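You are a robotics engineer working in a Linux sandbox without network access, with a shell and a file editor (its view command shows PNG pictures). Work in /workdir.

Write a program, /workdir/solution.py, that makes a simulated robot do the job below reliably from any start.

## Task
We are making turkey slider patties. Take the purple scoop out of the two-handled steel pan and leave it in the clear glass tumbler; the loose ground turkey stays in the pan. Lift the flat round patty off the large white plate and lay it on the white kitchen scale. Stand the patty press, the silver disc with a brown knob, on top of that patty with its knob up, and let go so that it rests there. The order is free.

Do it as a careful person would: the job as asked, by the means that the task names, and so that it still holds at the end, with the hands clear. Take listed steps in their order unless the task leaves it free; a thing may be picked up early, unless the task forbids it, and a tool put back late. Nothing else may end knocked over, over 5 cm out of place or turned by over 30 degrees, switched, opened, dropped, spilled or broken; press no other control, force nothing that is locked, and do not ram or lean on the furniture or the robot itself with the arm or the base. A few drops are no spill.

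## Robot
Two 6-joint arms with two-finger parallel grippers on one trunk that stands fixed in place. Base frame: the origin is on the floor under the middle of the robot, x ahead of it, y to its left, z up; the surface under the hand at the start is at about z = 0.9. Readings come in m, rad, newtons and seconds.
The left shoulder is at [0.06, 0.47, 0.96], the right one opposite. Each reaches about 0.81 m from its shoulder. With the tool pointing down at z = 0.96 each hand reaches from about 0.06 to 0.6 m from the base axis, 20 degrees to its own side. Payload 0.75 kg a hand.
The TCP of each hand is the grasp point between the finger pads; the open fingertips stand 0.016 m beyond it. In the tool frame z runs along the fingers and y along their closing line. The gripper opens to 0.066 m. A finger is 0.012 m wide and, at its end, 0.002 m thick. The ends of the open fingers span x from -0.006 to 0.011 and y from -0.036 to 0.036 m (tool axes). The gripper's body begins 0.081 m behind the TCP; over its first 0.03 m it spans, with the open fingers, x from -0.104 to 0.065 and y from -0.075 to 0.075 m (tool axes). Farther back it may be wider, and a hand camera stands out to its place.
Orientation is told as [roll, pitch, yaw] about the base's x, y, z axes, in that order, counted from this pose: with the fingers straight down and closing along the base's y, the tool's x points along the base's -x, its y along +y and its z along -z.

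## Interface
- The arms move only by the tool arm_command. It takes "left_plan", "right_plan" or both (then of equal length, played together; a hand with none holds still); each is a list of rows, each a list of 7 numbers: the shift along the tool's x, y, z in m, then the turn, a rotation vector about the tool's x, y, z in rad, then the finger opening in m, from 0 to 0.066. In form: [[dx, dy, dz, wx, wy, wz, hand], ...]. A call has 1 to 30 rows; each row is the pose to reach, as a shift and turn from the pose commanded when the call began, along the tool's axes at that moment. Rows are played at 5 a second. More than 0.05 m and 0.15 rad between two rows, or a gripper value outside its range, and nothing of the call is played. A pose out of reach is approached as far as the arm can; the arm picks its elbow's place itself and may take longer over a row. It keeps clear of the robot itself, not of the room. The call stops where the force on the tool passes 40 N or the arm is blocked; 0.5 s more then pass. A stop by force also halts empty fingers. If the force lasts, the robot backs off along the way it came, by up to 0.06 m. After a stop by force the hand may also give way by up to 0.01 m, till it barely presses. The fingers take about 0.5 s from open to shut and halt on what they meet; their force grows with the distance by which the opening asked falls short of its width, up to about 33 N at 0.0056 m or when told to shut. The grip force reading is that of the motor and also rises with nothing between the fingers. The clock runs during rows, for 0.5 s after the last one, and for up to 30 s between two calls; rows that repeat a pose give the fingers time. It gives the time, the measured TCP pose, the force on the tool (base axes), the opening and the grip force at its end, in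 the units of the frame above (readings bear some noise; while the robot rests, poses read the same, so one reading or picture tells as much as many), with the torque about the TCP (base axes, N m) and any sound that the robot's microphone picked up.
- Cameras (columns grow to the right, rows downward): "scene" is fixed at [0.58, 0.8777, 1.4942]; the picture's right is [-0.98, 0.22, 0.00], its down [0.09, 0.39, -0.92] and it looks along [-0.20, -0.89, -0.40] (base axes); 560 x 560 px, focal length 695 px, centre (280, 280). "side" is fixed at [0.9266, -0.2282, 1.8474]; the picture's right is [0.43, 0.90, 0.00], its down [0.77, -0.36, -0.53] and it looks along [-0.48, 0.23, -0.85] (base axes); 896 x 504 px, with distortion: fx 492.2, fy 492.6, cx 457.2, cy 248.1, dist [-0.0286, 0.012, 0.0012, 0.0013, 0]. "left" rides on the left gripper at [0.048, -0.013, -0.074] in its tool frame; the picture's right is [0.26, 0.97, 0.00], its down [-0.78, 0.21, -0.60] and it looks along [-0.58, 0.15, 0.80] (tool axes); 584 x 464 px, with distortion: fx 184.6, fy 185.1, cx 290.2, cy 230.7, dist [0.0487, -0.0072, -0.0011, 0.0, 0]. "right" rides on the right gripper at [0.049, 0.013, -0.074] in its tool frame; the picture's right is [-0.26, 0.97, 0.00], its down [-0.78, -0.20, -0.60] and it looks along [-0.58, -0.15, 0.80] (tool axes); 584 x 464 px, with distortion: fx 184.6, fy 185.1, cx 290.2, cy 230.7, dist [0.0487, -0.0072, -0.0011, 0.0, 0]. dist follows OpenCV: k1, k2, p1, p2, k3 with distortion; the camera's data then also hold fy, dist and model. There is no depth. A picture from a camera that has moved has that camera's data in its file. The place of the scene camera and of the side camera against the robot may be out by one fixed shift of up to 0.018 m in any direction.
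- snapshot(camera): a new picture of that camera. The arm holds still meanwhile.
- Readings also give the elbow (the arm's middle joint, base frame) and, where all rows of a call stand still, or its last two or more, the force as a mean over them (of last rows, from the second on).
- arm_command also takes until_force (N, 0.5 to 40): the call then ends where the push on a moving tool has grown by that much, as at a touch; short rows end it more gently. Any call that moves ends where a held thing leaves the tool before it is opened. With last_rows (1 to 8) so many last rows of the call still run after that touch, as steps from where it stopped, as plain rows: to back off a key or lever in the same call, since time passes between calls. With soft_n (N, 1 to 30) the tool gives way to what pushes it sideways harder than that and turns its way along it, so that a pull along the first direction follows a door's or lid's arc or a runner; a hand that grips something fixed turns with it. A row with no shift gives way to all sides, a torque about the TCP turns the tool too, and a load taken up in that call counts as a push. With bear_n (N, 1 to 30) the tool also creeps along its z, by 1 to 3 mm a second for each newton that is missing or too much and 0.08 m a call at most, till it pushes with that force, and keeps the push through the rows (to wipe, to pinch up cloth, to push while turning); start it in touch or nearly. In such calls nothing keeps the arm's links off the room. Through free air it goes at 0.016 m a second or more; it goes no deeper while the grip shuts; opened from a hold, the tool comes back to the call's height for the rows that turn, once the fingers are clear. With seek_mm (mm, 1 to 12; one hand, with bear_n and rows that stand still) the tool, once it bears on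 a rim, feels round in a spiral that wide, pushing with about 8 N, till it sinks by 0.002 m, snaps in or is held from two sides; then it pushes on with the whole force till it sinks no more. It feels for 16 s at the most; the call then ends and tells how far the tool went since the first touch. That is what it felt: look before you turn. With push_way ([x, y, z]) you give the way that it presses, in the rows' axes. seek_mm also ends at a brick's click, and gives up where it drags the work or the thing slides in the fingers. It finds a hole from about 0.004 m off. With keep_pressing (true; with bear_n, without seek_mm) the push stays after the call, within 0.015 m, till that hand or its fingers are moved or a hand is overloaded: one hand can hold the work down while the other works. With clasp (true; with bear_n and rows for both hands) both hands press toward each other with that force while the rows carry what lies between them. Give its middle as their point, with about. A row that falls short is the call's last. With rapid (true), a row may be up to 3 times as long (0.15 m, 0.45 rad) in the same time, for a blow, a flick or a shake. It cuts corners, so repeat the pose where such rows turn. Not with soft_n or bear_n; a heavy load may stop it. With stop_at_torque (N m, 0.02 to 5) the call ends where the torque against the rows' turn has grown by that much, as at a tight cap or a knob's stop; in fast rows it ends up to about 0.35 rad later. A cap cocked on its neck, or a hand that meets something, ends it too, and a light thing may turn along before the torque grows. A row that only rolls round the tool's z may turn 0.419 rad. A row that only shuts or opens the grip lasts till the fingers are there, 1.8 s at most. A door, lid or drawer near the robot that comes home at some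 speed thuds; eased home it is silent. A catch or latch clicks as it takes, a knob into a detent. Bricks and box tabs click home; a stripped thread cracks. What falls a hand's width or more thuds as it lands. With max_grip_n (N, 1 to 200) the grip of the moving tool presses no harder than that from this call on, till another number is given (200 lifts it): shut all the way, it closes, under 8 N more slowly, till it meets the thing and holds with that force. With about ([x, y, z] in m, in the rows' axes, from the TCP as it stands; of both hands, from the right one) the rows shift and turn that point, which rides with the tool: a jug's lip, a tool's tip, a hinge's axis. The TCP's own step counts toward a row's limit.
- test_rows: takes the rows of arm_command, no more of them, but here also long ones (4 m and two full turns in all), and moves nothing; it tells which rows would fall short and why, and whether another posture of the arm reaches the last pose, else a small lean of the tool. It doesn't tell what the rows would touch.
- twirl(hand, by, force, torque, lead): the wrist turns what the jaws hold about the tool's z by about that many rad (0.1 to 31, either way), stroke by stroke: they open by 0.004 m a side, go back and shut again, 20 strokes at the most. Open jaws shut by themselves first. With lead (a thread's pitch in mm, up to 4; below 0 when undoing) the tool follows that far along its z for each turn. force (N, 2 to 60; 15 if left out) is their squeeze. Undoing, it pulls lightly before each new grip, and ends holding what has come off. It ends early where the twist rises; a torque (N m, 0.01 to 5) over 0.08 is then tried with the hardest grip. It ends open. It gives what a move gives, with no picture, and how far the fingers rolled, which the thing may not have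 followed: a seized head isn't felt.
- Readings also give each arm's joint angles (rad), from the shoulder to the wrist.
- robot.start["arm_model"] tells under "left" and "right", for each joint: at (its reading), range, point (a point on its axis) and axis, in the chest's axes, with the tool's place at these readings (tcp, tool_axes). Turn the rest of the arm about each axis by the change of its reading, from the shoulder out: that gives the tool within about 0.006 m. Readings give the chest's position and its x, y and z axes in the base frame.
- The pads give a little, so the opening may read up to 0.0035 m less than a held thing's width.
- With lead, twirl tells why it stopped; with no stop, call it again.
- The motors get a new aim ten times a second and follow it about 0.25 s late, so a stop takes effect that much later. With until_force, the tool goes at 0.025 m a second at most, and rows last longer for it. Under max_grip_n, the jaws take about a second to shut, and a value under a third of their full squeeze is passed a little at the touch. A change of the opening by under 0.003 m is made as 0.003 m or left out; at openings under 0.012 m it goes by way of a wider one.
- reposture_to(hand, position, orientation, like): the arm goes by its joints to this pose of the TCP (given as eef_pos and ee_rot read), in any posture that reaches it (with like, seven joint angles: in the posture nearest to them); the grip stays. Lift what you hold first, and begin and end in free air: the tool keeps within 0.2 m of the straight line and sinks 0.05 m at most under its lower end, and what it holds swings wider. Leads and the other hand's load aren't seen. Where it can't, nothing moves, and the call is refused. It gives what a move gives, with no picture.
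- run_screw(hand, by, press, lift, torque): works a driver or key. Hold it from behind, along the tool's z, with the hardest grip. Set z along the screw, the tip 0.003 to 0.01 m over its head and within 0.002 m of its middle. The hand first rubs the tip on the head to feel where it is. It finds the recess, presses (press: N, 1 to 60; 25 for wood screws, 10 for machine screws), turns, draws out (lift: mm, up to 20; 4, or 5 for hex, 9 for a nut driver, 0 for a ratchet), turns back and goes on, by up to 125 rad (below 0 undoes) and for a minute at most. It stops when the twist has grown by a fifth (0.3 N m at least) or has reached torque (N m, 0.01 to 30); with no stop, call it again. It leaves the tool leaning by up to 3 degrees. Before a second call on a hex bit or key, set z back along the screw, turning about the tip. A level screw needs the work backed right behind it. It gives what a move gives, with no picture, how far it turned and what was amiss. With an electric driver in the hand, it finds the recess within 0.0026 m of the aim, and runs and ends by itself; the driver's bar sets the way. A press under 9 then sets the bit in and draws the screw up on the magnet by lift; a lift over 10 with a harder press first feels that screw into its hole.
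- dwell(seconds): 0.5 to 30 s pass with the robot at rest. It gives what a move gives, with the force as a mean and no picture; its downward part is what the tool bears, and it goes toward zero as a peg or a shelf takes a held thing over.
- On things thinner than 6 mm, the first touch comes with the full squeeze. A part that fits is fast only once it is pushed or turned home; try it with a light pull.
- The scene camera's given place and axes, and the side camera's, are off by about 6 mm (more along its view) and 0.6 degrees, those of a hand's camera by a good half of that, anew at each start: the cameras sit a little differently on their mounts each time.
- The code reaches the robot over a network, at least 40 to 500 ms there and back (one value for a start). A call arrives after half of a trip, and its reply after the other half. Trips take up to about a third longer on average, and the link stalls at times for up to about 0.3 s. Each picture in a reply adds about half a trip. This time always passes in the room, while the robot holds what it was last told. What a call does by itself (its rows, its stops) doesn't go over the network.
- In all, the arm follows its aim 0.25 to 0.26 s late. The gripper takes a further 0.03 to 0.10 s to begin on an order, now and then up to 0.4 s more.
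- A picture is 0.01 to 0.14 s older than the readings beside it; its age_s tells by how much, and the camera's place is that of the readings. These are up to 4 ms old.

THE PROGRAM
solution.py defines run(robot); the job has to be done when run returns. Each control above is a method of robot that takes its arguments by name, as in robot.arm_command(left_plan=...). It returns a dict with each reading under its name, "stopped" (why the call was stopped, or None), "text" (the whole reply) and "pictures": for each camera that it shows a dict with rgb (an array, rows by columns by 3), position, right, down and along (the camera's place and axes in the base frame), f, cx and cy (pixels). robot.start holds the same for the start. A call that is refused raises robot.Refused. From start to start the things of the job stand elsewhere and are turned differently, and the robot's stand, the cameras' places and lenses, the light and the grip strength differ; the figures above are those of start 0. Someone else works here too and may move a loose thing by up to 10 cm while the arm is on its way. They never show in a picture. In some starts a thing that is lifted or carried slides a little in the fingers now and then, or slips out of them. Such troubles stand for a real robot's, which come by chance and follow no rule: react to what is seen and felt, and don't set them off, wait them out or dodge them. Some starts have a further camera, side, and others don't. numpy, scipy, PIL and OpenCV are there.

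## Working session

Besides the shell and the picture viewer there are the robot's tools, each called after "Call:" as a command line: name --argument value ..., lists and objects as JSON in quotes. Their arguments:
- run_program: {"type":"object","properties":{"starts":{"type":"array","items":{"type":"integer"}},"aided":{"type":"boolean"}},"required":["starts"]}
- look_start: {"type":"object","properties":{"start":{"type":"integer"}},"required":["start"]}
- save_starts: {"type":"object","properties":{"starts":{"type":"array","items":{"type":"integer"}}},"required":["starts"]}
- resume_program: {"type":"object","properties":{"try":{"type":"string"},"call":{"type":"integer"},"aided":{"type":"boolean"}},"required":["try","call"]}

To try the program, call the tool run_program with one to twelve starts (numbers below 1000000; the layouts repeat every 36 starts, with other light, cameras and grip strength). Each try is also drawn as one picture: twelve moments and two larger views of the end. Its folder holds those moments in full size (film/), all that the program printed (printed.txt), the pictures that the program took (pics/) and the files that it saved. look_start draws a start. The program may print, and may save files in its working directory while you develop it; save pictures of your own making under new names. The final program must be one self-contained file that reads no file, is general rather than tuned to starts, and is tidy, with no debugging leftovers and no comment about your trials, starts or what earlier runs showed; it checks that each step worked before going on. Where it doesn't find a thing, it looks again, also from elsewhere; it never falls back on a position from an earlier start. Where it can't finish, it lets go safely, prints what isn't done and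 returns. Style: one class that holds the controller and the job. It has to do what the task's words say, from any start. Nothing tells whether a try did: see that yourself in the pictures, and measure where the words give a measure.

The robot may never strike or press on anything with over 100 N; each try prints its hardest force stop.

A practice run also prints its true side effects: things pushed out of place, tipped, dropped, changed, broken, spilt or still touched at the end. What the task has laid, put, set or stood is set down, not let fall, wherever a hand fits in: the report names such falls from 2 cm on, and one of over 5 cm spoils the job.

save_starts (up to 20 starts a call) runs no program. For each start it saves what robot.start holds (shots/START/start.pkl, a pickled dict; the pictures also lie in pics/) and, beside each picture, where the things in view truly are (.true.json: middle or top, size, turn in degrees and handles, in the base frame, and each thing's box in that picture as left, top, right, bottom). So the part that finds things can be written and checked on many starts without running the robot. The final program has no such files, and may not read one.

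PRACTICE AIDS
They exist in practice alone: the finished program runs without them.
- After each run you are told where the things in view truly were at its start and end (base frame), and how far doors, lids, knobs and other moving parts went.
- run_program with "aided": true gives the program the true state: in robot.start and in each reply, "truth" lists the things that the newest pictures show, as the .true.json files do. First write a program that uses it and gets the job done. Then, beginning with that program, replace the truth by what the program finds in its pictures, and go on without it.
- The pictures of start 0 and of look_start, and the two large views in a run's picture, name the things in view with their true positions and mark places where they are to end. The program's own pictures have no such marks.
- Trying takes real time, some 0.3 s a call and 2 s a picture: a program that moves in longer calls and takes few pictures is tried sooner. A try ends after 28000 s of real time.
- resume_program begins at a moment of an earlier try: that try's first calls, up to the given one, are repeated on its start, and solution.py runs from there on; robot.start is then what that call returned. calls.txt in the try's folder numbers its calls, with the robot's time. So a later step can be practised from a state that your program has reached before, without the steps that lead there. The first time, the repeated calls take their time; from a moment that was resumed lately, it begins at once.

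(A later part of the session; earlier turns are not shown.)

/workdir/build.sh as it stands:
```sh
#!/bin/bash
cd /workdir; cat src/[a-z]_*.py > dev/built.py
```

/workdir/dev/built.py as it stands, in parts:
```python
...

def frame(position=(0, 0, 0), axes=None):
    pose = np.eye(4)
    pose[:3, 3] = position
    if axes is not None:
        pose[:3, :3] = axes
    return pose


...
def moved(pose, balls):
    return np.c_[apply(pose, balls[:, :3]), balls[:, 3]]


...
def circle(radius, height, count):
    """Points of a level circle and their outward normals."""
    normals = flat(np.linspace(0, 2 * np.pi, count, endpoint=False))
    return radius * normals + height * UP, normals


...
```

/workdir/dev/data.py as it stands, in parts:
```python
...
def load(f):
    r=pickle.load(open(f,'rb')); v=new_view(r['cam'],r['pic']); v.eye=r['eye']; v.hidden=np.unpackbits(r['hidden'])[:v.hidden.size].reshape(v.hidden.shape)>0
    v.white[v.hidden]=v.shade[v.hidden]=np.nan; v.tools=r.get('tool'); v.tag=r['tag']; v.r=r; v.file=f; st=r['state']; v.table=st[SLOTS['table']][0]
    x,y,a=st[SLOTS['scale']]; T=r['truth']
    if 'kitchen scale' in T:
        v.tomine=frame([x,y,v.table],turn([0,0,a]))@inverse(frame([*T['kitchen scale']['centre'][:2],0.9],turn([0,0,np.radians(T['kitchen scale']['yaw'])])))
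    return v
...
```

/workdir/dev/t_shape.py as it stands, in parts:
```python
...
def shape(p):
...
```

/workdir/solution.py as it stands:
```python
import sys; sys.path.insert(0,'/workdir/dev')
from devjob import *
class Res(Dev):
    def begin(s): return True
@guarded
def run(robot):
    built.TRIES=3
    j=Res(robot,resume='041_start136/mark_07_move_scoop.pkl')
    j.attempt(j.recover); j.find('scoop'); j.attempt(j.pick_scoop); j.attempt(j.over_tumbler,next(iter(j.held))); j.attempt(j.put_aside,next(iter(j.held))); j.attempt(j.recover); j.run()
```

```bash
cd /workdir; cat src/g_job.py src/h_run.py
```

```text
    # Taking and leaving.

    def take(self, hand, name, opening, force=200):
        """Close the fingers on a thing and check that it is between them."""
        thing = self.things.pop(name)
        self.held[hand] = SimpleNamespace(name=name, pose=inverse(self.pose(hand)) @ thing, source=thing)
        self.grip(hand, opening, force)
        # Fingers that went a little too far would open again if later rows asked for the first opening.
        self.opening[hand] = float(np.clip(self.gap(hand) - 0.0005, 0.0, opening))
        self.check_hold(hand)

    def release(self, hand, opening=OPEN):
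        load = self.held.pop(hand)
        self.things[load.name] = self.pose(hand) @ load.pose
        self.grip(hand, opening)

    def holds(self, hand, name):
        """Whether a thing is between the fingers: soft meat by its colour there, anything else by its width."""
        if name != "patty":
            return GRIP_WIDTHS[name][0] < self.gap(hand) < GRIP_WIDTHS[name][1]
        view = self.look(hand)
        return meat_coloured(view, apply(self.pose(hand), level_grid((-0.018, 0), (0.004, 0.008), 0.002, 0.002)), shaded=True)

    def check_hold(self, hand):
        if not self.holds(hand, self.held[hand].name):
            raise RuntimeError(f"the {self.held[hand].name} is not in the {hand} hand")

    def back_off(self, hand, way=0.06):
        self.glide(hand, self.pose(hand) @ frame([0, 0, -way]), 0.01)

    def set_down(self, hand, path, opening=OPEN):
        """Lower the load through poses of the tool, let go if it got there, and draw the hand back."""
        postures = [self.solve(hand, pose) for pose in path]
        if any(q is None for q in postures):
            raise RuntimeError(f"the place for the {self.held[hand].name} is out of reach")
        self.follow(hand, postures, free=False)
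        if distance(self.pose(hand), path[-1])[0] > 0.018:
            raise RuntimeError(f"the {self.held[hand].name} did not get down to its place")
        self.release(hand, opening)
        self.back_off(hand, 0.05)

    def lower(self, hand, goal):
        self.set_down(hand, straight(self.pose(hand), goal, 0.0035))

    # The patty.

    def on_scale(self, point, within):
        return np.linalg.norm((apply(inverse(self.landmark("scale")), point) - WEIGHING_PAN)[:2]) < within

    def patty_grasp(self, hand, outline, spins):
        """Fingertips just over the ground on both sides of the patty's narrowest width: the pose and that width."""
        middle, options = centroid(outline), []
        for spin, tilt, slope in product(spins, (0.0, 0.12, 0.25), (0.0, 0.14, -0.14, 0.28, -0.28)):
            axes = tool_axes(bearing(hand, middle) + spin, tilt)
            across = (outline - middle) @ axes[:, 1]
            at = (middle + axes[:, 1] * (across.max() + across.min()) / 2) * [1, 1, 0]
            axes = axes @ turn([slope, 0, 0])
            tips = at + np.outer(np.linspace(-OPEN / 2, OPEN / 2, 12), axes[:, 1])
            height = (self.ground(tips, 0.007) - tips[:, 2]).max() + 0.002
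            options.append((frame(at + height * UP, axes) @ frame([-PATTY_AHEAD, 0, -FINGERTIP]), np.ptp(across),
                            -50 * np.ptp(across) - 150 * (height - self.table) - 0.1 * abs(spin) - 8 * tilt - abs(slope)))
        poses, widths, merits = zip(*options)
        paths = [[shifted(pose, 0.075 * UP), pose] for pose in poses]
        index = self.choose(hand, paths, merits, OPEN, ("patty", "plate", "scale", "arm"), -0.002)[1]
        if index is None:
            raise RuntimeError("the patty is out of reach")
        return poses[index], widths[index]

    def pick_patty(self, middle):
        """Pinch the patty softly, as two pictures from above show it, and lift it; gives the hand."""
        hand, spins = self.nearer(middle), np.arange(-1.6, 1.61, 0.1)
        grasp = self.patty_grasp(hand, middle + circle(0.033, PATTY_MIDDLE, 64)[0], spins)[0]
        self.grip(hand, OPEN)
        for _ in range(2):
            self.travel(hand, shifted(grasp, 0.075 * UP))
            outline = self.spot_patty([self.look(hand)], middle, 0.0)
            if outline is None or np.linalg.norm((centroid(outline) - middle)[:2]) > 0.015:
                raise RuntimeError("the patty is no longer where it was")
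            grasp, width = self.patty_grasp(hand, outline, spins)
            spins = [np.arctan2(-grasp[0, 1], grasp[1, 1]) - bearing(hand, middle)]
        self.things["patty"] = frame(centroid(outline))
        self.approach(hand, shifted(grasp, 0.024 * UP), 0.002)
        self.glide(hand, grasp, 0.004, free=False)
        self.take(hand, "patty", min(PATTY_SQUEEZE * width, PATTY_OPENING), 12)
        for height, step in ((0.012, 0.003), (0.04, 0.005)):
            self.glide(hand, shifted(grasp, height * UP), step)
        self.check_hold(hand)
        return hand

    def patty_place(self, hand):
        """The tool's pose that has the held patty just over the weighing pan, as level as the reach allows."""
        target, now, load = apply(self.landmark("scale"), WEIGHING_PAN), self.pose(hand), self.held[hand].pose
        heading, poses, merits = np.arctan2(-now[0, 1], now[1, 1]), [], []
        for spin, tilt, short in product(np.arange(-1.6, 1.61, 0.2), np.arange(0, 0.91, 0.075), (0.0, 0.012)):
            axes = tool_axes(bearing(hand, target) + spin, tilt)
            lowest = 0.003 + FINGERTIP * np.cos(tilt) + 0.02 * np.sin(tilt)
            at = target - (axes @ load[:3, 3]) * [1, 1, 0] - short * flat(bearing(hand, target)) + lowest * UP
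            poses.append(frame(at, axes))
            merits.append(-5 * tilt - 30 * short - 0.3 * abs(bearing(hand, target) + spin - heading))
        index = self.choose(hand, [[shifted(pose, 0.03 * UP), pose] for pose in poses], merits, OPEN, ("patty", "scale"))[1]
        if index is None:
            raise RuntimeError("the scale is out of reach")
        return poses[index]

    def lay_patty(self):
        """True if the patty lies on the scale; else one try at laying it there."""
        if self.on_scale(self.things["press"][:3, 3], 0.05) and self.on_scale(self.things["patty"][:3, 3], 0.035):
            return True
        middle = self.find("patty")[:3, 3]
        if self.on_scale(middle, 0.035):
            return True
        hand = self.pick_patty(middle)
        self.travel(hand, shifted(self.patty_place(hand), 0.028 * UP), level=True)
        self.check_hold(hand)
        place = self.patty_place(hand)
        self.glide(hand, shifted(place, 0.02 * UP), 0.01)
        self.lower(hand, place)
        return False

    # The press.

    def at_knob(self, hand, stand, hold):
        """The best pose of a hand that holds the press like this while it stands so: its score and the pose."""
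        swings = np.arange(-1.6, 1.61, 0.2)
        poses = [stand @ twist([0, 0, 0, 0, 0, bearing(hand, stand[:3, 3]) + swing]) @ hold for swing in swings]
        paths = [[pose @ frame([0, 0, -0.06]), pose, shifted(pose, 0.035 * UP)] for pose in poses]
        score, index = self.choose(hand, paths, -0.1 * np.abs(swings), OPEN, ("press", "arm"))
        return score, None if index is None else poses[index]

    def over_seat(self, hand, seat, height):
        pose = self.at_knob(hand, frame(seat), inverse(self.held[hand].pose))[1]
        if pose is None:
            raise RuntimeError("the place for the press is out of reach")
        return shifted(pose, height * UP)

    def pick_press(self, seat):
        """Take the press by its knob with the hand and the hold that also reach a seat; gives that hand."""
        stand = self.things["press"]
        holds = {tilt: frame(KNOB_MIDDLE * UP, tool_axes(0, tilt)) @ frame(-PAD) for tilt in np.arange(0, 1.21, 0.1)}
        ends = (stand, frame(seat))
        score, hand, tilt = max((min(self.at_knob(hand, end, holds[tilt])[0] for end in ends) - tilt, hand, tilt)
                                for hand, tilt in product(HANDS, holds))
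        if not np.isfinite(score):
            raise RuntimeError("the press is out of reach")
        self.park(OTHER[hand])
        grasp = self.at_knob(hand, stand, holds[tilt])[1]
        self.grip(hand, OPEN)
        self.travel(hand, grasp @ frame([0, 0, -0.06]))
        score, seen = spot_rings([self.look(hand)], "press", stand, (0.02, 0.02))
        if score < SEEN["press"]:
            raise RuntimeError("the press is no longer where it was")
        grasp = shifted(grasp, seen[:3, 3] - stand[:3, 3])
        self.things["press"] = grasp @ inverse(holds[tilt])
        self.approach(hand, grasp)
        self.take(hand, "press", 0.0)
        self.glide(hand, shifted(grasp, 0.03 * UP), 0.005)
        return hand

    def move_press(self, seat):
        """Stand the press on a seat, which is kept in the scale's axes since pictures on the way refine those."""
        on_scale = apply(inverse(self.landmark("scale")), seat)
        hand = self.pick_press(seat)
        self.travel(hand, self.over_seat(hand, apply(self.landmark("scale"), on_scale), 0.025), level=True)
        views = [self.look(camera) for camera in (hand, *self.fixed)]
        self.check_hold(hand)
        load, seat = self.held[hand], apply(self.landmark("scale"), on_scale)
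        score, seen = fit_press(views, [shifted(self.pose(hand) @ load.pose, -slid * UP) for slid in (0, 0.006, 0.012)])
        if score > SEEN["held press"]:
            load.pose = inverse(self.pose(hand)) @ seen
        self.glide(hand, self.over_seat(hand, seat, 0.014), 0.006)
        self.lower(hand, self.over_seat(hand, seat, 0.0))

    def press_on_patty(self):
        press, patty = self.things["press"], self.things["patty"]
        off = press[:3, 3] - patty[:3, 3]
        seated = np.linalg.norm(off[:2]) < 0.015 and off[2] > 0.006 and lean_of(press) < 0.15
        return seated and self.on_scale(press[:3, 3], 0.05)

    def stand_press(self):
        """True if the press stands level on the patty; else one try at standing it there, with the patty in view first."""
        stand = self.find("press")[:3, 3]
        if self.press_on_patty():
            return True
        if self.on_scale(stand, 0.09):
            self.move_press(self.press_home)
            self.find("press")
        if self.lay_patty():
            self.move_press(self.things["patty"][:3, 3] + PATTY_HEIGHT * UP)
        return False

    # The scoop.

    def scoop_entry(self, hand, in_hand, start, stay=0.3):
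        """The best way for a hand to put the scoop that it holds like this into the tumbler: score and index.

        Ways for which the wrist has to turn little from its start are preferred by the weight stay."""
        tools = self.things["tumbler"] @ ENTRIES @ inverse(in_hand)
        paths = np.concatenate([tools, tools[:, 1:] @ frame([0, 0, -0.05])], 1)
        turned = np.linalg.norm((backward(hand, tools[:, 0]) - backward(hand, start))[:, 3:], axis=1)
        merits = np.minimum(ENTRY_PLAY / 0.006, 1.2) - stay * turned
        return self.choose(hand, paths, merits, SCOOP_OPENING, ("scoop", "arm"), 0.004)

    def scoop_picks(self, skew, cant, least):
        """Scores of the hands and grasps that reach the scoop where it lies; best are those that also reach the tumbler."""
        scoop, near = self.things["scoop"], self.nearer(self.things["tumbler"][:3, 3])
        for grasp in scoop_grasps((0.016, 0.035, 0.055, 0.075, 0.095), skew, cant):
            depth = apply(grasp, PAD)[2]
            inset = max(-self.headroom(moved(scoop @ grasp, hand_balls(SCOOP_OPENING))), 0) / max(-(scoop @ grasp)[2, 2], 0.1)
            grasp = grasp @ frame([0, 0, -inset])
            path = [scoop @ grasp @ frame([0, 0, -0.05]), scoop @ grasp, drawn_out(scoop) @ grasp]
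            missed = sum(np.all(np.less(distance(path[1], pose), (0.012, 0.5))) for pose in self.missed)
            for hand in HANDS if inset < 0.011 - 0.012 * abs(cant) else ():
                merit = -100 * inset - missed - 4 * abs(skew) - 6 * abs(cant)
                score = self.choose(hand, [path], merit, SCOOP_OPENING, REACHED_INTO, least)[0]
                if np.isfinite(score):
                    handed = -2 - 40 * min(depth, 0.08 - 0.5 * depth) - 2 * (1 - grasp[2, 2]) - 2 * (hand == near)
                    yield score + max(self.scoop_entry(hand, inverse(grasp), path[2])[0], handed), hand, grasp

    def sight_scoop(self, hand, below=0.0):
        """Pictures of a held scoop, by the other hand and the fixed cameras."""
        target = apply(self.pose(hand) @ self.held[hand].pose, [0, 0, 0.11]) - below * UP
        views = self.inspect(OTHER[hand], target, 0.22, ((0.6, 0.8, 0), (-0.6, 0.8, 0), (0, 0.5, 0)))
        return views + [self.look(camera) for camera in self.fixed]

    def measure_hold(self, hand, views):
        """Find in pictures how the scoop sits in a hand; gives how far that is from what was thought."""
        self.check_hold(hand)
        load, sights = self.held[hand], scoop_sights(views, hand)
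        pose = fit_scoop(sights, [load.pose], 0.02, 0.4) if sights else None
        if pose is None:
            raise RuntimeError(f"the scoop is not to be seen in the {hand} hand")
        load.pose, before = pose, load.pose
        return np.linalg.norm(apply(pose, SCOOP[:, :3]) - apply(before, SCOOP[:, :3]), axis=1).max()

    def pick_scoop(self):
        """Take the scoop by its handle and draw it out along that."""
        picks = []
        for least in (0.004, -0.004):
            for skew, cant in ASKEW:
                if not any(score > -4 * (abs(skew) + abs(cant)) for score, _, _ in picks):
                    picks += self.scoop_picks(skew, cant, least)
            if picks:
                break
        else:
            raise RuntimeError("the scoop is out of reach")
        _, hand, grasp = max(picks, key=lambda pick: pick[0])
        self.park(OTHER[hand])
        self.grip(hand, SCOOP_OPENING)
        self.travel(hand, self.things["scoop"] @ grasp @ frame([0, 0, -0.05]))
        sights = scoop_sights([self.look(hand)])
        scoop = fit_scoop(sights, [self.things["scoop"]], 0.006, 0.03, (0.0,)) if sights else None
        if scoop is None or distance(scoop, self.things["scoop"])[0] > 0.015:
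            raise RuntimeError("the scoop is no longer where it was")
        self.things["scoop"] = scoop = self.rested(scoop)
        self.missed.append(scoop @ grasp)
        self.approach(hand, scoop @ grasp, 0.005)
        self.take(hand, "scoop", 0.0)
        self.glide(hand, drawn_out(scoop) @ grasp, 0.006)
        onward = self.line(hand, self.pose(hand), drawn_out(scoop, 0.06, 0.11) @ grasp, 0.01)
        if onward and self.room(hand, onward[len(onward) // 2:], skip=("hollow", "arm")) > 0.002:
            self.follow(hand, onward)
        self.rise(hand, 0.02)
        self.check_hold(hand)
        self.missed.pop()

    def meeting(self, giver):
        """Where the hands meet: the scoop's pose there, and the taker's grasp; best is one that goes on into the tumbler."""
        taker, tumbler = OTHER[giver], self.things["tumbler"][:3, 3]
        in_hand = self.held[giver].pose
        holding = moved(inverse(in_hand), hand_balls(SCOOP_OPENING))
        places = product(tumbler[0] + np.array([-0.12, -0.06, 0.0]), (-0.08, 0.0, 0.08), self.table + np.array([0.2, 0.26]))
        turns = product(np.arange(12) * np.pi / 6, (0.3, 0.7, 1.1), np.arange(8) * np.pi / 4)
        scoops = np.array([frame(place, tool_axes(*angles)) for place, angles in product(places, turns)])
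        giving = backward(giver, (scoops @ inverse(in_hand))[:, None] @ np.array([np.eye(4), frame([0, 0, -0.06])]))
        eases = self.ease(giver, giving)
        scoops, giving, eases = (values[np.isfinite(eases)] for values in (scoops, giving, eases))
        best = (-np.inf, None, None)
        for grasp in scoop_grasps((0.016, 0.035, 0.05, 0.06)):
            between_hands = apart(moved(grasp, hand_balls(SCOOP_OPENING)), holding)
            if between_hands < 0.008:
                continue
            handed_back = -4 - 40 * apply(grasp, PAD)[2] + 2 * grasp[2, 2]
            entry = max(self.scoop_entry(taker, inverse(grasp), grasp, 0.0)[0], handed_back)
            taking = backward(taker, (scoops @ grasp)[:, None] @ np.array([frame([0, 0, -0.06]), np.eye(4)]))
            scores = entry + eases + self.ease(taker, taking) + min(between_hands / 0.02, 1) - 3 * scoops[:, 2, 3]
            for index in np.argsort(-scores)[:40]:
                if scores[index] <= best[0]:
                    break
                room = min(self.room(giver, giving[index], skip=("arm",)), self.room(taker, taking[index], skip=("arm",)))
                arms = [arm_balls(giver, giving[index, 0], OPEN), arm_balls(taker, taking[index, 1], OPEN)]
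                if room > 0.03 and apart(*(arm[2 * len(FINGER_BALLS):] for arm in arms)) > 0.025:
                    best = (scores[index], scoops[index], grasp)
        if best[1] is None:
            raise RuntimeError("the hands cannot pass the scoop on")
        return best[1:]

    def hand_over(self, giver):
        """Pass the scoop to the other hand; the giver lets go only once the taker holds it."""
        taker, load = OTHER[giver], self.held[giver]
        for _ in range(3):
            scoop, grasp = self.meeting(giver)
            self.park(taker)
            self.travel(giver, scoop @ inverse(load.pose))
            views = self.sight_scoop(giver)
            if self.measure_hold(giver, views) < 0.02:
                break
        self.grip(taker, SCOOP_OPENING)
        self.travel(taker, self.pose(giver) @ load.pose @ grasp @ frame([0, 0, -0.06]))
        self.measure_hold(giver, views + [self.look(taker)])
        self.approach(taker, self.pose(giver) @ load.pose @ grasp)
        self.grip(taker, 0.0)
        if self.holds(taker, "scoop"):
            load.pose, self.held = inverse(grasp), {taker: load}
        empty = giver if taker in self.held else taker
        self.grip(empty, SCOOP_OPENING)
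        self.back_off(empty)

    def scoop_in_tumbler(self):
        bowl = apply(self.things["scoop"], BOWL[:, :3].mean(0)) - self.things["tumbler"][:3, 3]
        return np.linalg.norm(bowl[:2]) < 0.028 and bowl[2] < 0.065

    def over_tumbler(self, hand):
        """Bring the held scoop over the tumbler and sight both there; gives the scoop's way in."""
        load = self.held[hand]
        for sighted in range(4):
            index = self.scoop_entry(hand, load.pose, self.pose(hand), 1.5 if sighted else 0.3)[1]
            if index is None:
                raise RuntimeError("the tumbler is out of reach")
            entry = self.things["tumbler"] @ ENTRIES[index]
            self.park(OTHER[hand])
            shift, angle = distance(self.pose(hand) @ load.pose, entry[0])
            if sighted and shift < 0.05 and angle < 0.6:
                return entry
            self.travel(hand, entry[0] @ inverse(load.pose))
            views = self.sight_scoop(hand, 0.05)
            self.measure_hold(hand, views)
            # Seen from low down the rim shows faintly; that is enough only to confirm the known place.
            score, tumbler = spot_rings(views, "tumbler", self.things["tumbler"], (0.12, 0.12))
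            if score > SEEN["tumbler"]:
                self.things["tumbler"] = tumbler
            elif distance(tumbler, self.things["tumbler"])[0] > 0.008:
                self.find("tumbler")
        raise RuntimeError("the scoop does not get over the tumbler")

    def move_scoop(self):
        """True if the scoop stands in the tumbler; else one try at putting it there."""
        self.find("tumbler")
        if not self.held:
            self.find("scoop")
            if self.scoop_in_tumbler():
                return True
            self.pick_scoop()
        hand, load = next(iter(self.held.items()))
        for _ in range(3):
            if self.scoop_entry(hand, load.pose, self.pose(hand))[1] is None:
                self.hand_over(hand)
                hand = next(iter(self.held))
        entry, bowl = self.over_tumbler(hand), frame(BOWL[:, :3].mean(0))
        path = [pose @ inverse(load.pose @ bowl) for pose in straight(*(entry @ bowl), 0.005)]
        self.glide(hand, entry[0] @ inverse(load.pose), 0.008)
        self.glide(hand, path[2], 0.005)
        self.check_hold(hand)
        self.set_down(hand, path[3:], SCOOP_OPENING)
        self.rise(hand)
        return False

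    # The whole job.

    def put_back(self, hand):
        """Set a load down where it was taken from."""
        load = self.held[hand]
        above = drawn_out(load.source, 0.04, 0.08) if load.name == "scoop" else shifted(load.source, 0.03 * UP)
        self.travel(hand, above @ inverse(load.pose), level=load.name != "scoop")
        self.lower(hand, load.source @ inverse(load.pose))

    def put_aside(self, hand):
        """Set a load down, as it is held, on the nearest free part of the table around the scale."""
        pose, balls = self.pose(hand), self.body(hand)
        height = pose[2, 3] - (balls[:, 2] - balls[:, 3]).min() + self.table + 0.003
        places = level_grid(self.landmark("scale")[:2, 3] + [0.02, 0], (0.1, 0.35), 0.025, height).reshape(-1, 3)
        paths = [[frame(place + rise * UP, pose[:3, :3]) for rise in (0.04, 0.0)] for place in places]
        index = self.choose(hand, paths, -5 * np.linalg.norm(places - pose[:3, 3], axis=1), least=0.002)[1]
        if index is None:
            raise RuntimeError("there is no free place within reach")
        self.travel(hand, paths[index][0], level=True)
        self.lower(hand, paths[index][1])

    def recover(self, keep=()):
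        """After a mishap: give up a load that is gone, set down one that is still held, and get the hands clear."""
        for hand, load in list(self.held.items()):
            if not self.holds(hand, load.name):
                self.release(hand)
            for way in (self.put_back, self.put_aside, self.release):
                if hand in self.held and load.name not in keep:
                    self.attempt(way, hand)
        for hand in HANDS:
            self.rise(hand)

    def attempt(self, step, *arguments):
        """What a step gives; None, with the reason printed, if it could not be carried out."""
        try:
            return step(*arguments)
        except (RuntimeError, ValueError, self.robot.Refused) as trouble:
            print(f"{step.__name__}: {trouble}")
            return None

    def persist(self, step):
        """Repeat a step until it is seen to be done; gives the number of tries that it took, or None."""
        for tries in range(TRIES):
            done = self.attempt(step)
            if done:
                return tries
            if done is None:
                self.attempt(self.recover, ("scoop",))
        self.attempt(self.recover)
        return None

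    def run(self):
        """Take the steps in turn until all three stand checked without anything being touched in between."""
        steps = {"the patty is not on the scale": self.lay_patty, "the press is not on the patty": self.stand_press,
                 "the scoop is not in the tumbler": self.move_scoop}
        tries, calm = dict.fromkeys(steps), 0
        if self.persist(self.begin) is not None:
            for lack in islice(cycle(steps), 3 * len(steps)):
                tries[lack] = self.persist(steps[lack])
                calm = {0: calm + 1, None: 0}.get(tries[lack], 1)
                if calm == len(steps):
                    break
        self.attempt(self.recover)
        for hand in HANDS:
            self.attempt(self.park, hand)
        lacks = [lack for lack, count in tries.items() if count is None]
        print("Not done: " + "; ".join(lacks) if lacks else "Done.")


def run(robot):
    Job(robot).run()
```

```bash
cd /workdir; ./build.sh; cp dev/built.py solution.py; cp dev/built.py dev/cand_043.py; wc solution.py
```

```text
 1506  9709 80533 solution.py
```

Call:
run_program --starts '[144,145,146,147,148,149,150,151,152,153,154,155]'

```text
start 144: the program ran to its end; ended at 390 s after 183 calls; force stops 0; side effects: none; picture: runs/043_start144/film.png
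truly, at the start (base frame, m): purple portion scoop middle [0.654, -0.123, 0.984], turned 45.0 degrees; tumbler middle [0.469, 0.105, 0.946], turned -35.0 degrees; turkey patty middle [0.45, -0.38, 0.915]; kitchen scale pan top [0.37, -0.112, 0.918], turned 0.0 degrees; patty press middle [0.305, 0.119, 0.937], turned -180.0 degrees; kitchen scale middle [0.37, -0.13, 0.909], turned 0.0 degrees; kitchen scale tare button middle [0.425, -0.216, 0.919], slid to -0.0 (shut 0.0, open 0.002); white patty plate middle [0.45, -0.38, 0.912], turned -90.0 degrees
truly, at the end (base frame, m): purple portion scoop middle [0.468, 0.08, 0.976], turned 89.0 degrees; tumbler middle [0.469, 0.105, 0.946], turned -35.0 degrees; kitchen scale pan top [0.37, -0.112, 0.918], turned 0.0 degrees; patty press middle [0.371, -0.113, 0.973], turned 161.0 degrees; white patty plate middle [0.45, -0.38, 0.912], turned -90.0 degrees
truly, parts that move: kitchen scale tare button slides from 0 (shut) to 2 (open) mm: -0 at the start, -0 to -0 on the way, -0 at the end
Done.

start 145: the program ran to its end; ended at 443 s after 205 calls; force stops 0; side effects: none; picture: runs/043_start145/film.png
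truly, at the start (base frame, m): purple portion scoop middle [0.654, -0.073, 0.984], turned 45.0 degrees; tumbler middle [0.478, 0.178, 0.946], turned 65.0 degrees; turkey patty middle [0.45, -0.33, 0.915]; kitchen scale pan top [0.37, -0.062, 0.918], turned 0.0 degrees; patty press middle [0.303, 0.155, 0.937], turned -158.0 degrees; kitchen scale tare button middle [0.425, -0.166, 0.919], slid to -0.0 (shut 0.0, open 0.002); kitchen scale middle [0.37, -0.08, 0.909], turned 0.0 degrees; white patty plate middle [0.45, -0.33, 0.912], turned -90.0 degrees
truly, at the end (base frame, m): purple portion scoop middle [0.471, 0.154, 0.976], turned 73.0 degrees; tumbler middle [0.478, 0.178, 0.946], turned 65.0 degrees; turkey patty middle [0.371, -0.061, 0.926]; kitchen scale pan top [0.37, -0.062, 0.918], turned 0.0 degrees; patty press middle [0.368, -0.06, 0.973], turned -172.0 degrees; white patty plate middle [0.45, -0.33, 0.912], turned -90.0 degrees
truly, parts that move: kitchen scale tare button slides from 0 (shut) to 2 (open) mm: -0 at the start, -0 to -0 on the way, -0 at the end
stand_press: the press is no longer where it was
Done.

start 146: the program ran to its end; ended at 402 s after 196 calls; force stops 0; side effects: none; picture: runs/043_start146/film.png
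truly, at the start (base frame, m): purple portion scoop middle [0.654, -0.023, 0.984], turned 45.0 degrees; tumbler middle [0.316, 0.144, 0.946], turned -10.0 degrees; turkey patty middle [0.45, -0.28, 0.915]; kitchen scale pan top [0.37, -0.012, 0.918], turned 0.0 degrees; patty press middle [0.384, 0.269, 0.937], turned -172.0 degrees; kitchen scale tare button middle [0.425, -0.116, 0.919], slid to -0.0 (shut 0.0, open 0.002); kitchen scale middle [0.37, -0.03, 0.909], turned 0.0 degrees; white patty plate middle [0.45, -0.28, 0.912], turned -90.0 degrees
truly, at the end (base frame, m): purple portion scoop middle [0.308, 0.12, 0.976], turned 73.0 degrees; tumbler middle [0.316, 0.144, 0.946], turned -10.0 degrees; turkey patty middle [0.372, -0.011, 0.926]; kitchen scale pan top [0.37, -0.012, 0.918], turned 0.0 degrees; patty press middle [0.371, -0.01, 0.972], turned 158.0 degrees; white patty plate middle [0.45, -0.28, 0.912], turned -90.0 degrees
truly, parts that move: kitchen scale tare button slides from 0 (shut) to 2 (open) mm: -0 at the start, -0 to -0 on the way, -0 at the end
stand_press: the press is no longer where it was
Done.

start 147: the program ran to its end; ended at 496 s after 196 calls; force stops 0; side effects: none; picture: runs/043_start147/film.png
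truly, at the start (base frame, m): purple portion scoop middle [0.654, -0.123, 0.984], turned 45.0 degrees; tumbler middle [0.466, 0.096, 0.946], turned -3.0 degrees; turkey patty middle [0.45, -0.38, 0.915]; kitchen scale pan top [0.37, -0.112, 0.918], turned 0.0 degrees; patty press middle [0.311, 0.091, 0.937], turned 85.0 degrees; kitchen scale middle [0.37, -0.13, 0.909], turned 0.0 degrees; kitchen scale tare button middle [0.425, -0.216, 0.919], slid to -0.0 (shut 0.0, open 0.002); white patty plate middle [0.45, -0.38, 0.912], turned -90.0 degrees
truly, at the end (base frame, m): purple portion scoop middle [0.46, 0.072, 0.976], turned 74.0 degrees; tumbler middle [0.466, 0.096, 0.946], turned -3.0 degrees; turkey patty middle [0.371, -0.108, 0.926]; kitchen scale pan top [0.37, -0.112, 0.918], turned 0.0 degrees; patty press middle [0.369, -0.108, 0.973], turned 91.0 degrees; white patty plate middle [0.45, -0.38, 0.912], turned -90.0 degrees
truly, parts that move: kitchen scale tare button slides from 0 (shut) to 2 (open) mm: -0 at the start, -0 to -0 on the way, -0 at the end
stand_press: the press is no longer where it was
Done.

start 148: the program ran to its end; ended at 337 s after 174 calls; force stops 0; side effects: none; picture: runs/043_start148/film.png
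truly, at the start (base frame, m): purple portion scoop middle [0.654, -0.123, 0.984], turned 45.0 degrees; tumbler middle [0.48, 0.135, 0.946], turned 125.0 degrees; turkey patty middle [0.45, -0.38, 0.915]; kitchen scale pan top [0.37, -0.112, 0.918], turned 0.0 degrees; patty press middle [0.283, 0.133, 0.937], turned -74.0 degrees; kitchen scale middle [0.37, -0.13, 0.909], turned 0.0 degrees; kitchen scale tare button middle [0.425, -0.216, 0.919], slid to -0.0 (shut 0.0, open 0.002); white patty plate middle [0.45, -0.38, 0.912], turned -90.0 degrees
truly, at the end (base frame, m): purple portion scoop middle [0.474, 0.111, 0.976], turned 76.0 degrees; tumbler middle [0.48, 0.135, 0.946], turned 125.0 degrees; turkey patty middle [0.37, -0.108, 0.926]; kitchen scale pan top [0.37, -0.112, 0.918], turned 0.0 degrees; patty press middle [0.369, -0.107, 0.973], turned -94.0 degrees; white patty plate middle [0.45, -0.38, 0.912], turned -90.0 degrees
truly, parts that move: kitchen scale tare button slides from 0 (shut) to 2 (open) mm: -0 at the start, -0 to -0 on the way, -0 at the end
Done.

start 149: the program ran to its end; ended at 512 s after 208 calls; force stops 0; side effects: none; picture: runs/043_start149/film.png
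truly, at the start (base frame, m): purple portion scoop middle [0.654, -0.023, 0.984], turned 45.0 degrees; tumbler middle [0.495, 0.22, 0.946], turned -24.0 degrees; turkey patty middle [0.45, -0.28, 0.915]; kitchen scale pan top [0.37, -0.012, 0.918], turned 0.0 degrees; patty press middle [0.332, 0.236, 0.937], turned 160.0 degrees; kitchen scale middle [0.37, -0.03, 0.909], turned 0.0 degrees; kitchen scale tare button middle [0.425, -0.116, 0.919], slid to -0.0 (shut 0.0, open 0.002); white patty plate middle [0.45, -0.28, 0.912], turned -90.0 degrees
truly, at the end (base frame, m): purple portion scoop middle [0.474, 0.207, 0.976], turned 30.0 degrees; tumbler middle [0.495, 0.22, 0.946], turned -24.0 degrees; turkey patty middle [0.37, -0.012, 0.926]; kitchen scale pan top [0.37, -0.012, 0.918], turned 0.0 degrees; patty press middle [0.367, -0.012, 0.973], turned 151.0 degrees; white patty plate middle [0.45, -0.28, 0.912], turned -90.0 degrees
truly, parts that move: kitchen scale tare button slides from 0 (shut) to 2 (open) mm: -0 at the start, -0 to -0 on the way, -0 at the end
stand_press: the press is no longer where it was
Done.

start 150: the program ran to its end; ended at 472 s after 227 calls; force stops 0; side effects: none; picture: runs/043_start150/film.png
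truly, at the start (base frame, m): purple portion scoop middle [0.654, -0.023, 0.984], turned 45.0 degrees; tumbler middle [0.502, 0.279, 0.946], turned -112.0 degrees; turkey patty middle [0.45, -0.28, 0.915]; kitchen scale pan top [0.37, -0.012, 0.918], turned 0.0 degrees; patty press middle [0.299, 0.247, 0.937], turned -69.0 degrees; kitchen scale middle [0.37, -0.03, 0.909], turned 0.0 degrees; kitchen scale tare button middle [0.425, -0.116, 0.919], slid to -0.0 (shut 0.0, open 0.002); white patty plate middle [0.45, -0.28, 0.912], turned -90.0 degrees
truly, at the end (base frame, m): purple portion scoop middle [0.514, 0.258, 0.976], turned 118.0 degrees; tumbler middle [0.502, 0.279, 0.946], turned -112.0 degrees; turkey patty middle [0.37, -0.007, 0.926]; kitchen scale pan top [0.37, -0.012, 0.918], turned 0.0 degrees; patty press middle [0.368, -0.012, 0.972], turned -83.0 degrees; white patty plate middle [0.45, -0.28, 0.912], turned -90.0 degrees
truly, parts that move: kitchen scale tare button slides from 0 (shut) to 2 (open) mm: -0 at the start, -0 to -0 on the way, -0 at the end
lay_patty: the patty is not in the right hand
Done.

start 151: the program ran to its end; ended at 461 s after 204 calls; force stops 0; side effects: none; picture: runs/043_start151/film.png
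truly, at the start (base frame, m): purple portion scoop middle [0.654, -0.123, 0.984], turned 45.0 degrees; tumbler middle [0.481, 0.115, 0.946], turned -5.0 degrees; turkey patty middle [0.45, -0.38, 0.915]; kitchen scale pan top [0.37, -0.112, 0.918], turned 0.0 degrees; patty press middle [0.351, 0.178, 0.937], turned -16.0 degrees; kitchen scale middle [0.37, -0.13, 0.909], turned 0.0 degrees; kitchen scale tare button middle [0.425, -0.216, 0.919], slid to -0.0 (shut 0.0, open 0.002); white patty plate middle [0.45, -0.38, 0.912], turned -90.0 degrees
truly, at the end (base frame, m): purple portion scoop middle [0.475, 0.091, 0.976], turned 76.0 degrees; tumbler middle [0.481, 0.115, 0.946], turned -5.0 degrees; kitchen scale pan top [0.37, -0.112, 0.918], turned 0.0 degrees; patty press middle [0.372, -0.114, 0.973], turned -67.0 degrees; white patty plate middle [0.45, -0.38, 0.912], turned -90.0 degrees
truly, parts that move: kitchen scale tare button slides from 0 (shut) to 2 (open) mm: -0 at the start, -0 to -0 on the way, -0 at the end
stand_press: the press is no longer where it was
Done.

start 152: the program ran to its end; ended at 425 s after 197 calls; force stops 0; side effects: none; picture: runs/043_start152/film.png
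truly, at the start (base frame, m): purple portion scoop middle [0.654, -0.023, 0.984], turned 45.0 degrees; tumbler middle [0.463, 0.269, 0.946], turned 81.0 degrees; turkey patty middle [0.45, -0.28, 0.915]; kitchen scale pan top [0.37, -0.012, 0.918], turned 0.0 degrees; patty press middle [0.303, 0.299, 0.937], turned 91.0 degrees; kitchen scale middle [0.37, -0.03, 0.909], turned 0.0 degrees; kitchen scale tare button middle [0.425, -0.116, 0.919], slid to -0.0 (shut 0.0, open 0.002); white patty plate middle [0.45, -0.28, 0.912], turned -90.0 degrees
truly, at the end (base frame, m): purple portion scoop middle [0.481, 0.252, 0.976], turned 134.0 degrees; tumbler middle [0.463, 0.269, 0.946], turned 81.0 degrees; turkey patty middle [0.37, -0.007, 0.926]; kitchen scale pan top [0.37, -0.012, 0.918], turned 0.0 degrees; patty press middle [0.369, -0.008, 0.973], turned 67.0 degrees; white patty plate middle [0.45, -0.28, 0.912], turned -90.0 degrees
truly, parts that move: kitchen scale tare button slides from 0 (shut) to 2 (open) mm: -0 at the start, -0 to -0 on the way, -0 at the end
Done.

start 153: the program ran to its end; ended at 491 s after 202 calls; force stops 0; side effects: none; picture: runs/043_start153/film.png
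truly, at the start (base frame, m): purple portion scoop middle [0.654, -0.123, 0.984], turned 45.0 degrees; tumbler middle [0.45, 0.078, 0.946], turned 18.0 degrees; turkey patty middle [0.45, -0.38, 0.915]; kitchen scale pan top [0.37, -0.112, 0.918], turned 0.0 degrees; patty press middle [0.304, 0.127, 0.937], turned -84.0 degrees; kitchen scale middle [0.37, -0.13, 0.909], turned 0.0 degrees; kitchen scale tare button middle [0.425, -0.216, 0.919], slid to -0.0 (shut 0.0, open 0.002); white patty plate middle [0.45, -0.38, 0.912], turned -90.0 degrees
truly, at the end (base frame, m): purple portion scoop middle [0.442, 0.055, 0.976], turned 71.0 degrees; tumbler middle [0.45, 0.078, 0.946], turned 18.0 degrees; turkey patty middle [0.371, -0.112, 0.926]; kitchen scale pan top [0.37, -0.112, 0.918], turned 0.0 degrees; patty press middle [0.371, -0.11, 0.973], turned -124.0 degrees; white patty plate middle [0.45, -0.38, 0.912], turned -90.0 degrees
truly, parts that move: kitchen scale tare button slides from 0 (shut) to 2 (open) mm: -0 at the start, -0 to -0 on the way, -0 at the end
stand_press: the press is no longer where it was
Done.

start 154: the program ran to its end; ended at 393 s after 173 calls; force stops 0; side effects: none; picture: runs/043_start154/film.png
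truly, at the start (base frame, m): purple portion scoop middle [0.654, -0.123, 0.984], turned 45.0 degrees; tumbler middle [0.414, 0.159, 0.946], turned -27.0 degrees; turkey patty middle [0.45, -0.38, 0.915]; kitchen scale pan top [0.37, -0.112, 0.918], turned 0.0 degrees; patty press middle [0.291, 0.063, 0.937], turned -92.0 degrees; kitchen scale middle [0.37, -0.13, 0.909], turned 0.0 degrees; kitchen scale tare button middle [0.425, -0.216, 0.919], slid to -0.0 (shut 0.0, open 0.002); white patty plate middle [0.45, -0.38, 0.912], turned -90.0 degrees
truly, at the end (base frame, m): purple portion scoop middle [0.415, 0.134, 0.976], turned 91.0 degrees; tumbler middle [0.414, 0.159, 0.946], turned -27.0 degrees; turkey patty middle [0.371, -0.113, 0.926]; kitchen scale pan top [0.37, -0.112, 0.918], turned 0.0 degrees; patty press middle [0.371, -0.113, 0.972], turned -110.0 degrees; white patty plate middle [0.45, -0.38, 0.912], turned -90.0 degrees
truly, parts that move: kitchen scale tare button slides from 0 (shut) to 2 (open) mm: -0 at the start, -0 to -0 on the way, -0 at the end
Done.

start 155: the program ran to its end; ended at 362 s after 174 calls; force stops 0; side effects: none; picture: runs/043_start155/film.png
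truly, at the start (base frame, m): purple portion scoop middle [0.654, -0.123, 0.984], turned 45.0 degrees; tumbler middle [0.478, 0.042, 0.946], turned -177.0 degrees; turkey patty middle [0.45, -0.38, 0.915]; kitchen scale pan top [0.37, -0.112, 0.918], turned 0.0 degrees; patty press middle [0.342, 0.181, 0.937], turned 121.0 degrees; kitchen scale middle [0.37, -0.13, 0.909], turned 0.0 degrees; kitchen scale tare button middle [0.425, -0.216, 0.919], slid to -0.0 (shut 0.0, open 0.002); white patty plate middle [0.45, -0.38, 0.912], turned -90.0 degrees
truly, at the end (base frame, m): purple portion scoop middle [0.465, 0.021, 0.976], turned 59.0 degrees; tumbler middle [0.478, 0.042, 0.946], turned -177.0 degrees; kitchen scale pan top [0.37, -0.112, 0.918], turned 0.0 degrees; patty press middle [0.368, -0.112, 0.973], turned 78.0 degrees; white patty plate middle [0.45, -0.38, 0.912], turned -90.0 degrees
truly, parts that move: kitchen scale tare button slides from 0 (shut) to 2 (open) mm: -0 at the start, -0 to -0 on the way, -0 at the end
Done.
```

```bash
cd /workdir; cmp solution.py dev/built.py && echo same; cat dev/ends.py; PYTHONPATH=$PYTHONPATH:dev python dev/ends.py 043; ls runs/043_start145 runs/043_start145/film; ls runs/043_start145/pics | head -80
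```

```text
same
import sys,glob,cv2,numpy as np
ims=[]
for d in sorted(glob.glob(f'runs/{sys.argv[1]}_*')):
    f=sorted(glob.glob(d+'/film/*.png'))[-1]; im=cv2.imread(f); h,w=im.shape[:2]
    im=cv2.resize(im[int(h*.28):int(h*.88),int(w*.15):int(w*.85)],(350,300),interpolation=cv2.INTER_CUBIC); cv2.putText(im,d.split('start')[1],(4,18),0,0.6,(0,255,0),2); ims.append(im)
while len(ims)%4: ims.append(ims[0]*0)
cv2.imwrite('pics/ends.png',np.vstack([np.hstack(ims[i:i+4]) for i in range(0,len(ims),4)]))
runs/043_start145:
calls.txt
film
film.png
pics
printed.txt
solution.py

runs/043_start145/film:
00_0s.png
01_28s.png
02_60s.png
03_91s.png
04_128s.png
05_160s.png
06_199s.png
07_251s.png
08_293s.png
09_330s.png
10_390s.png
11_443s.png
000_left.json
000_left.png
000_right.json
000_right.png
000_scene.json
000_scene.png
000_side.json
000_side.png
006_right.json
006_right.png
010_right.json
010_right.png
012_right.json
012_right.png
015_right.json
015_right.png
017_right.json
017_right.png
020_right.json
020_right.png
022_right.json
022_right.png
026_right.json
026_right.png
032_left.json
032_left.png
034_left.json
034_left.png
037_left.json
037_left.png
039_left.json
039_left.png
042_left.json
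042_left.png
044_left.json
044_left.png
048_left.json
048_left.png
052_scene.json
052_scene.png
053_side.json
053_side.png
057_right.json
057_right.png
061_right.json
061_right.png
063_right.json
063_right.png
070_right.json
070_right.png
072_right.json
072_right.png
076_right.json
076_right.png
078_right.json
078_right.png
087_right.json
087_right.png
091_left.json
091_left.png
094_left.json
094_left.png
096_left.json
096_left.png
100_right.json
100_right.png
105_left.json
105_left.png
108_left.json
108_left.png
111_left.json
111_left.png
113_left.json
113_left.png
117_left.json
117_left.png
119_left.json
119_left.png
122_left.json
122_left.png
```

View /workdir/pics/ends.png

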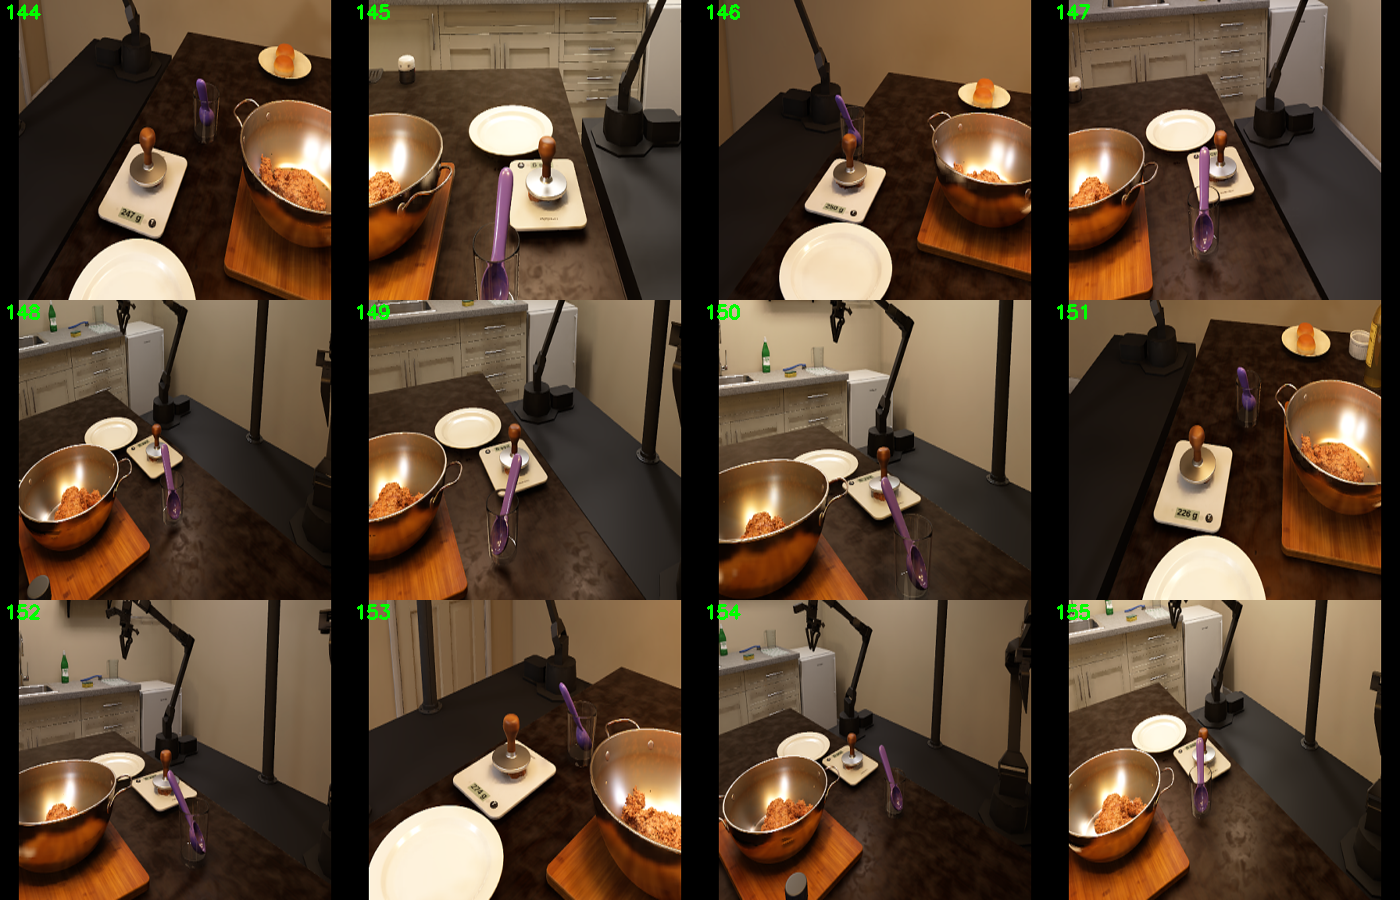

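```bash
cd /workdir; cut -c1-150 runs/043_start145/calls.txt | sed -n 84,130p; echo; cut -c1-150 runs/043_start150/calls.txt | sed -n 52,112p
```

```text
84 194.2 s snapshot
85 195.5 s arm_command
86 198.8 s arm_command
87 199.1 s snapshot
88 204.9 s arm_command
89 205.1 s snapshot
90 208.7 s arm_command
91 208.9 s snapshot
92 211.6 s arm_command
93 214.9 s arm_command
94 215.1 s snapshot
95 220.6 s arm_command
96 220.8 s snapshot
97 224.1 s arm_command
98 224.3 s snapshot
99 230.2 s arm_command
100 234.8 s arm_command
101 234.9 s snapshot
102 236.3 s arm_command
103 237.6 s arm_command
104 239.7 s arm_command
105 239.9 s snapshot
106 242.0 s arm_command
107 243.9 s arm_command
108 245.5 s arm_command
109 247.6 s arm_command
110 251.3 s arm_command
111 251.5 s snapshot
112 251.9 s snapshot
113 252.4 s snapshot
114 254.8 s arm_command
115 256.5 s arm_command
116 258.9 s arm_command
117 261.0 s arm_command
118 262.1 s arm_command
119 265.1 s arm_command
120 265.3 s snapshot
121 270.3 s arm_command
122 270.6 s snapshot
123 273.7 s arm_command
124 273.9 s snapshot
125 279.8 s arm_command
126 283.5 s arm_command
127 283.7 s snapshot
128 288.9 s arm_command
129 289.2 s snapshot
130 292.5 s arm_command

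52 119.8 s arm_command
53 121.9 s arm_command
54 125.3 s arm_command
55 125.4 s snapshot
56 127.2 s arm_command
57 128.0 s reposture_to
58 128.1 s snapshot
59 129.4 s arm_command
60 131.6 s arm_command
61 131.7 s snapshot
62 132.0 s snapshot
63 133.5 s arm_command
64 135.7 s arm_command
65 136.8 s arm_command
66 138.4 s arm_command
67 138.5 s snapshot
68 139.7 s arm_command
69 140.9 s arm_command
70 141.1 s snapshot
71 142.5 s arm_command
72 143.7 s arm_command
73 143.8 s snapshot
74 145.3 s arm_command
75 145.4 s snapshot
76 147.1 s arm_command
77 148.8 s arm_command
78 150.8 s arm_command
79 154.4 s arm_command
80 155.3 s reposture_to
81 155.4 s snapshot
82 156.7 s arm_command
83 156.8 s snapshot
84 158.7 s arm_command
85 160.9 s arm_command
86 161.1 s snapshot
87 165.7 s arm_command
88 165.8 s snapshot
89 167.0 s arm_command
90 169.0 s arm_command
91 170.4 s arm_command
92 172.3 s arm_command
93 173.3 s arm_command
94 175.1 s arm_command
95 175.2 s snapshot
96 179.8 s arm_command
97 183.8 s arm_command
98 183.9 s snapshot
99 189.9 s arm_command
100 190.1 s snapshot
101 193.6 s arm_command
102 193.8 s snapshot
103 198.2 s arm_command
104 202.8 s arm_command
105 202.9 s snapshot
106 208.0 s arm_command
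107 209.2 s arm_command
108 212.4 s arm_command
109 212.6 s snapshot
110 214.7 s arm_command
111 216.5 s arm_command
112 217.9 s arm_command
```

```bash
cd /workdir; cat > dev/moved_check.py <<'EOF'
import glob,cv2,json,numpy as np
P={145:(0.303,0.155),146:(0.384,0.269),147:(0.311,0.091),149:(0.332,0.236),151:(0.351,0.178),153:(0.304,0.127)}
rows=[]
for s,p in P.items():
    d=f'runs/043_start{s}'
    j=json.load(open(d+'/pics/000_scene.json'))
    c=j.get('camera',j)
    v=np.array([*p,0.93])-np.array(c['position'])
    u=c['cx']+c['f']*v@np.array(c['right'])/(v@np.array(c['along'])); w=c['cy']+c['f']*v@np.array(c['down'])/(v@np.array(c['along']))
    fs=sorted(glob.glob(d+'/film/*.png'))
    sc=cv2.imread(d+'/pics/000_scene.png')
    row=[]
    for f in fs[0:1]+fs[3:9]:
        im=cv2.imread(f); h,ww=im.shape[:2]
        k=h/sc.shape[0]; ox=(ww-sc.shape[1]*k)/2
        x,y=int(ox+u*k),int(w*k)
        cv2.circle(im,(x,y),3,(0,255,0),-1)
        im=cv2.copyMakeBorder(im,200,200,200,200,0)
        r=int(110*k)
        cr=cv2.resize(im[y+200-r:y+200+r,x+200-r:x+200+r],(200,200))
        cr=np.clip(255*(cr/255.)**0.7,0,255).astype('uint8')
        cv2.putText(cr,f"{s} {f.split('_')[-1][:-4]}",(3,14),0,0.45,(0,255,255),1); row.append(cr)
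    rows.append(np.hstack(row))
cv2.imwrite('pics/moved.png',np.vstack(rows))
fs=[f for f in sorted(glob.glob('runs/043_start150/pics/*right.png')) if 55<=int(f.split('/')[-1][:3])<=101]
ims=[]
for f in fs:
    im=cv2.resize(cv2.imread(f),(350,278)); cv2.putText(im,f.split('/')[-1][:3],(4,18),0,0.6,(0,255,0),2); ims.append(im)
while len(ims)%4: ims.append(ims[0]*0)
cv2.imwrite('pics/slip150.png',np.vstack([np.hstack(ims[i:i+4]) for i in range(0,len(ims),4)]))
EOF
python dev/moved_check.py
```

```text
(no output)
```

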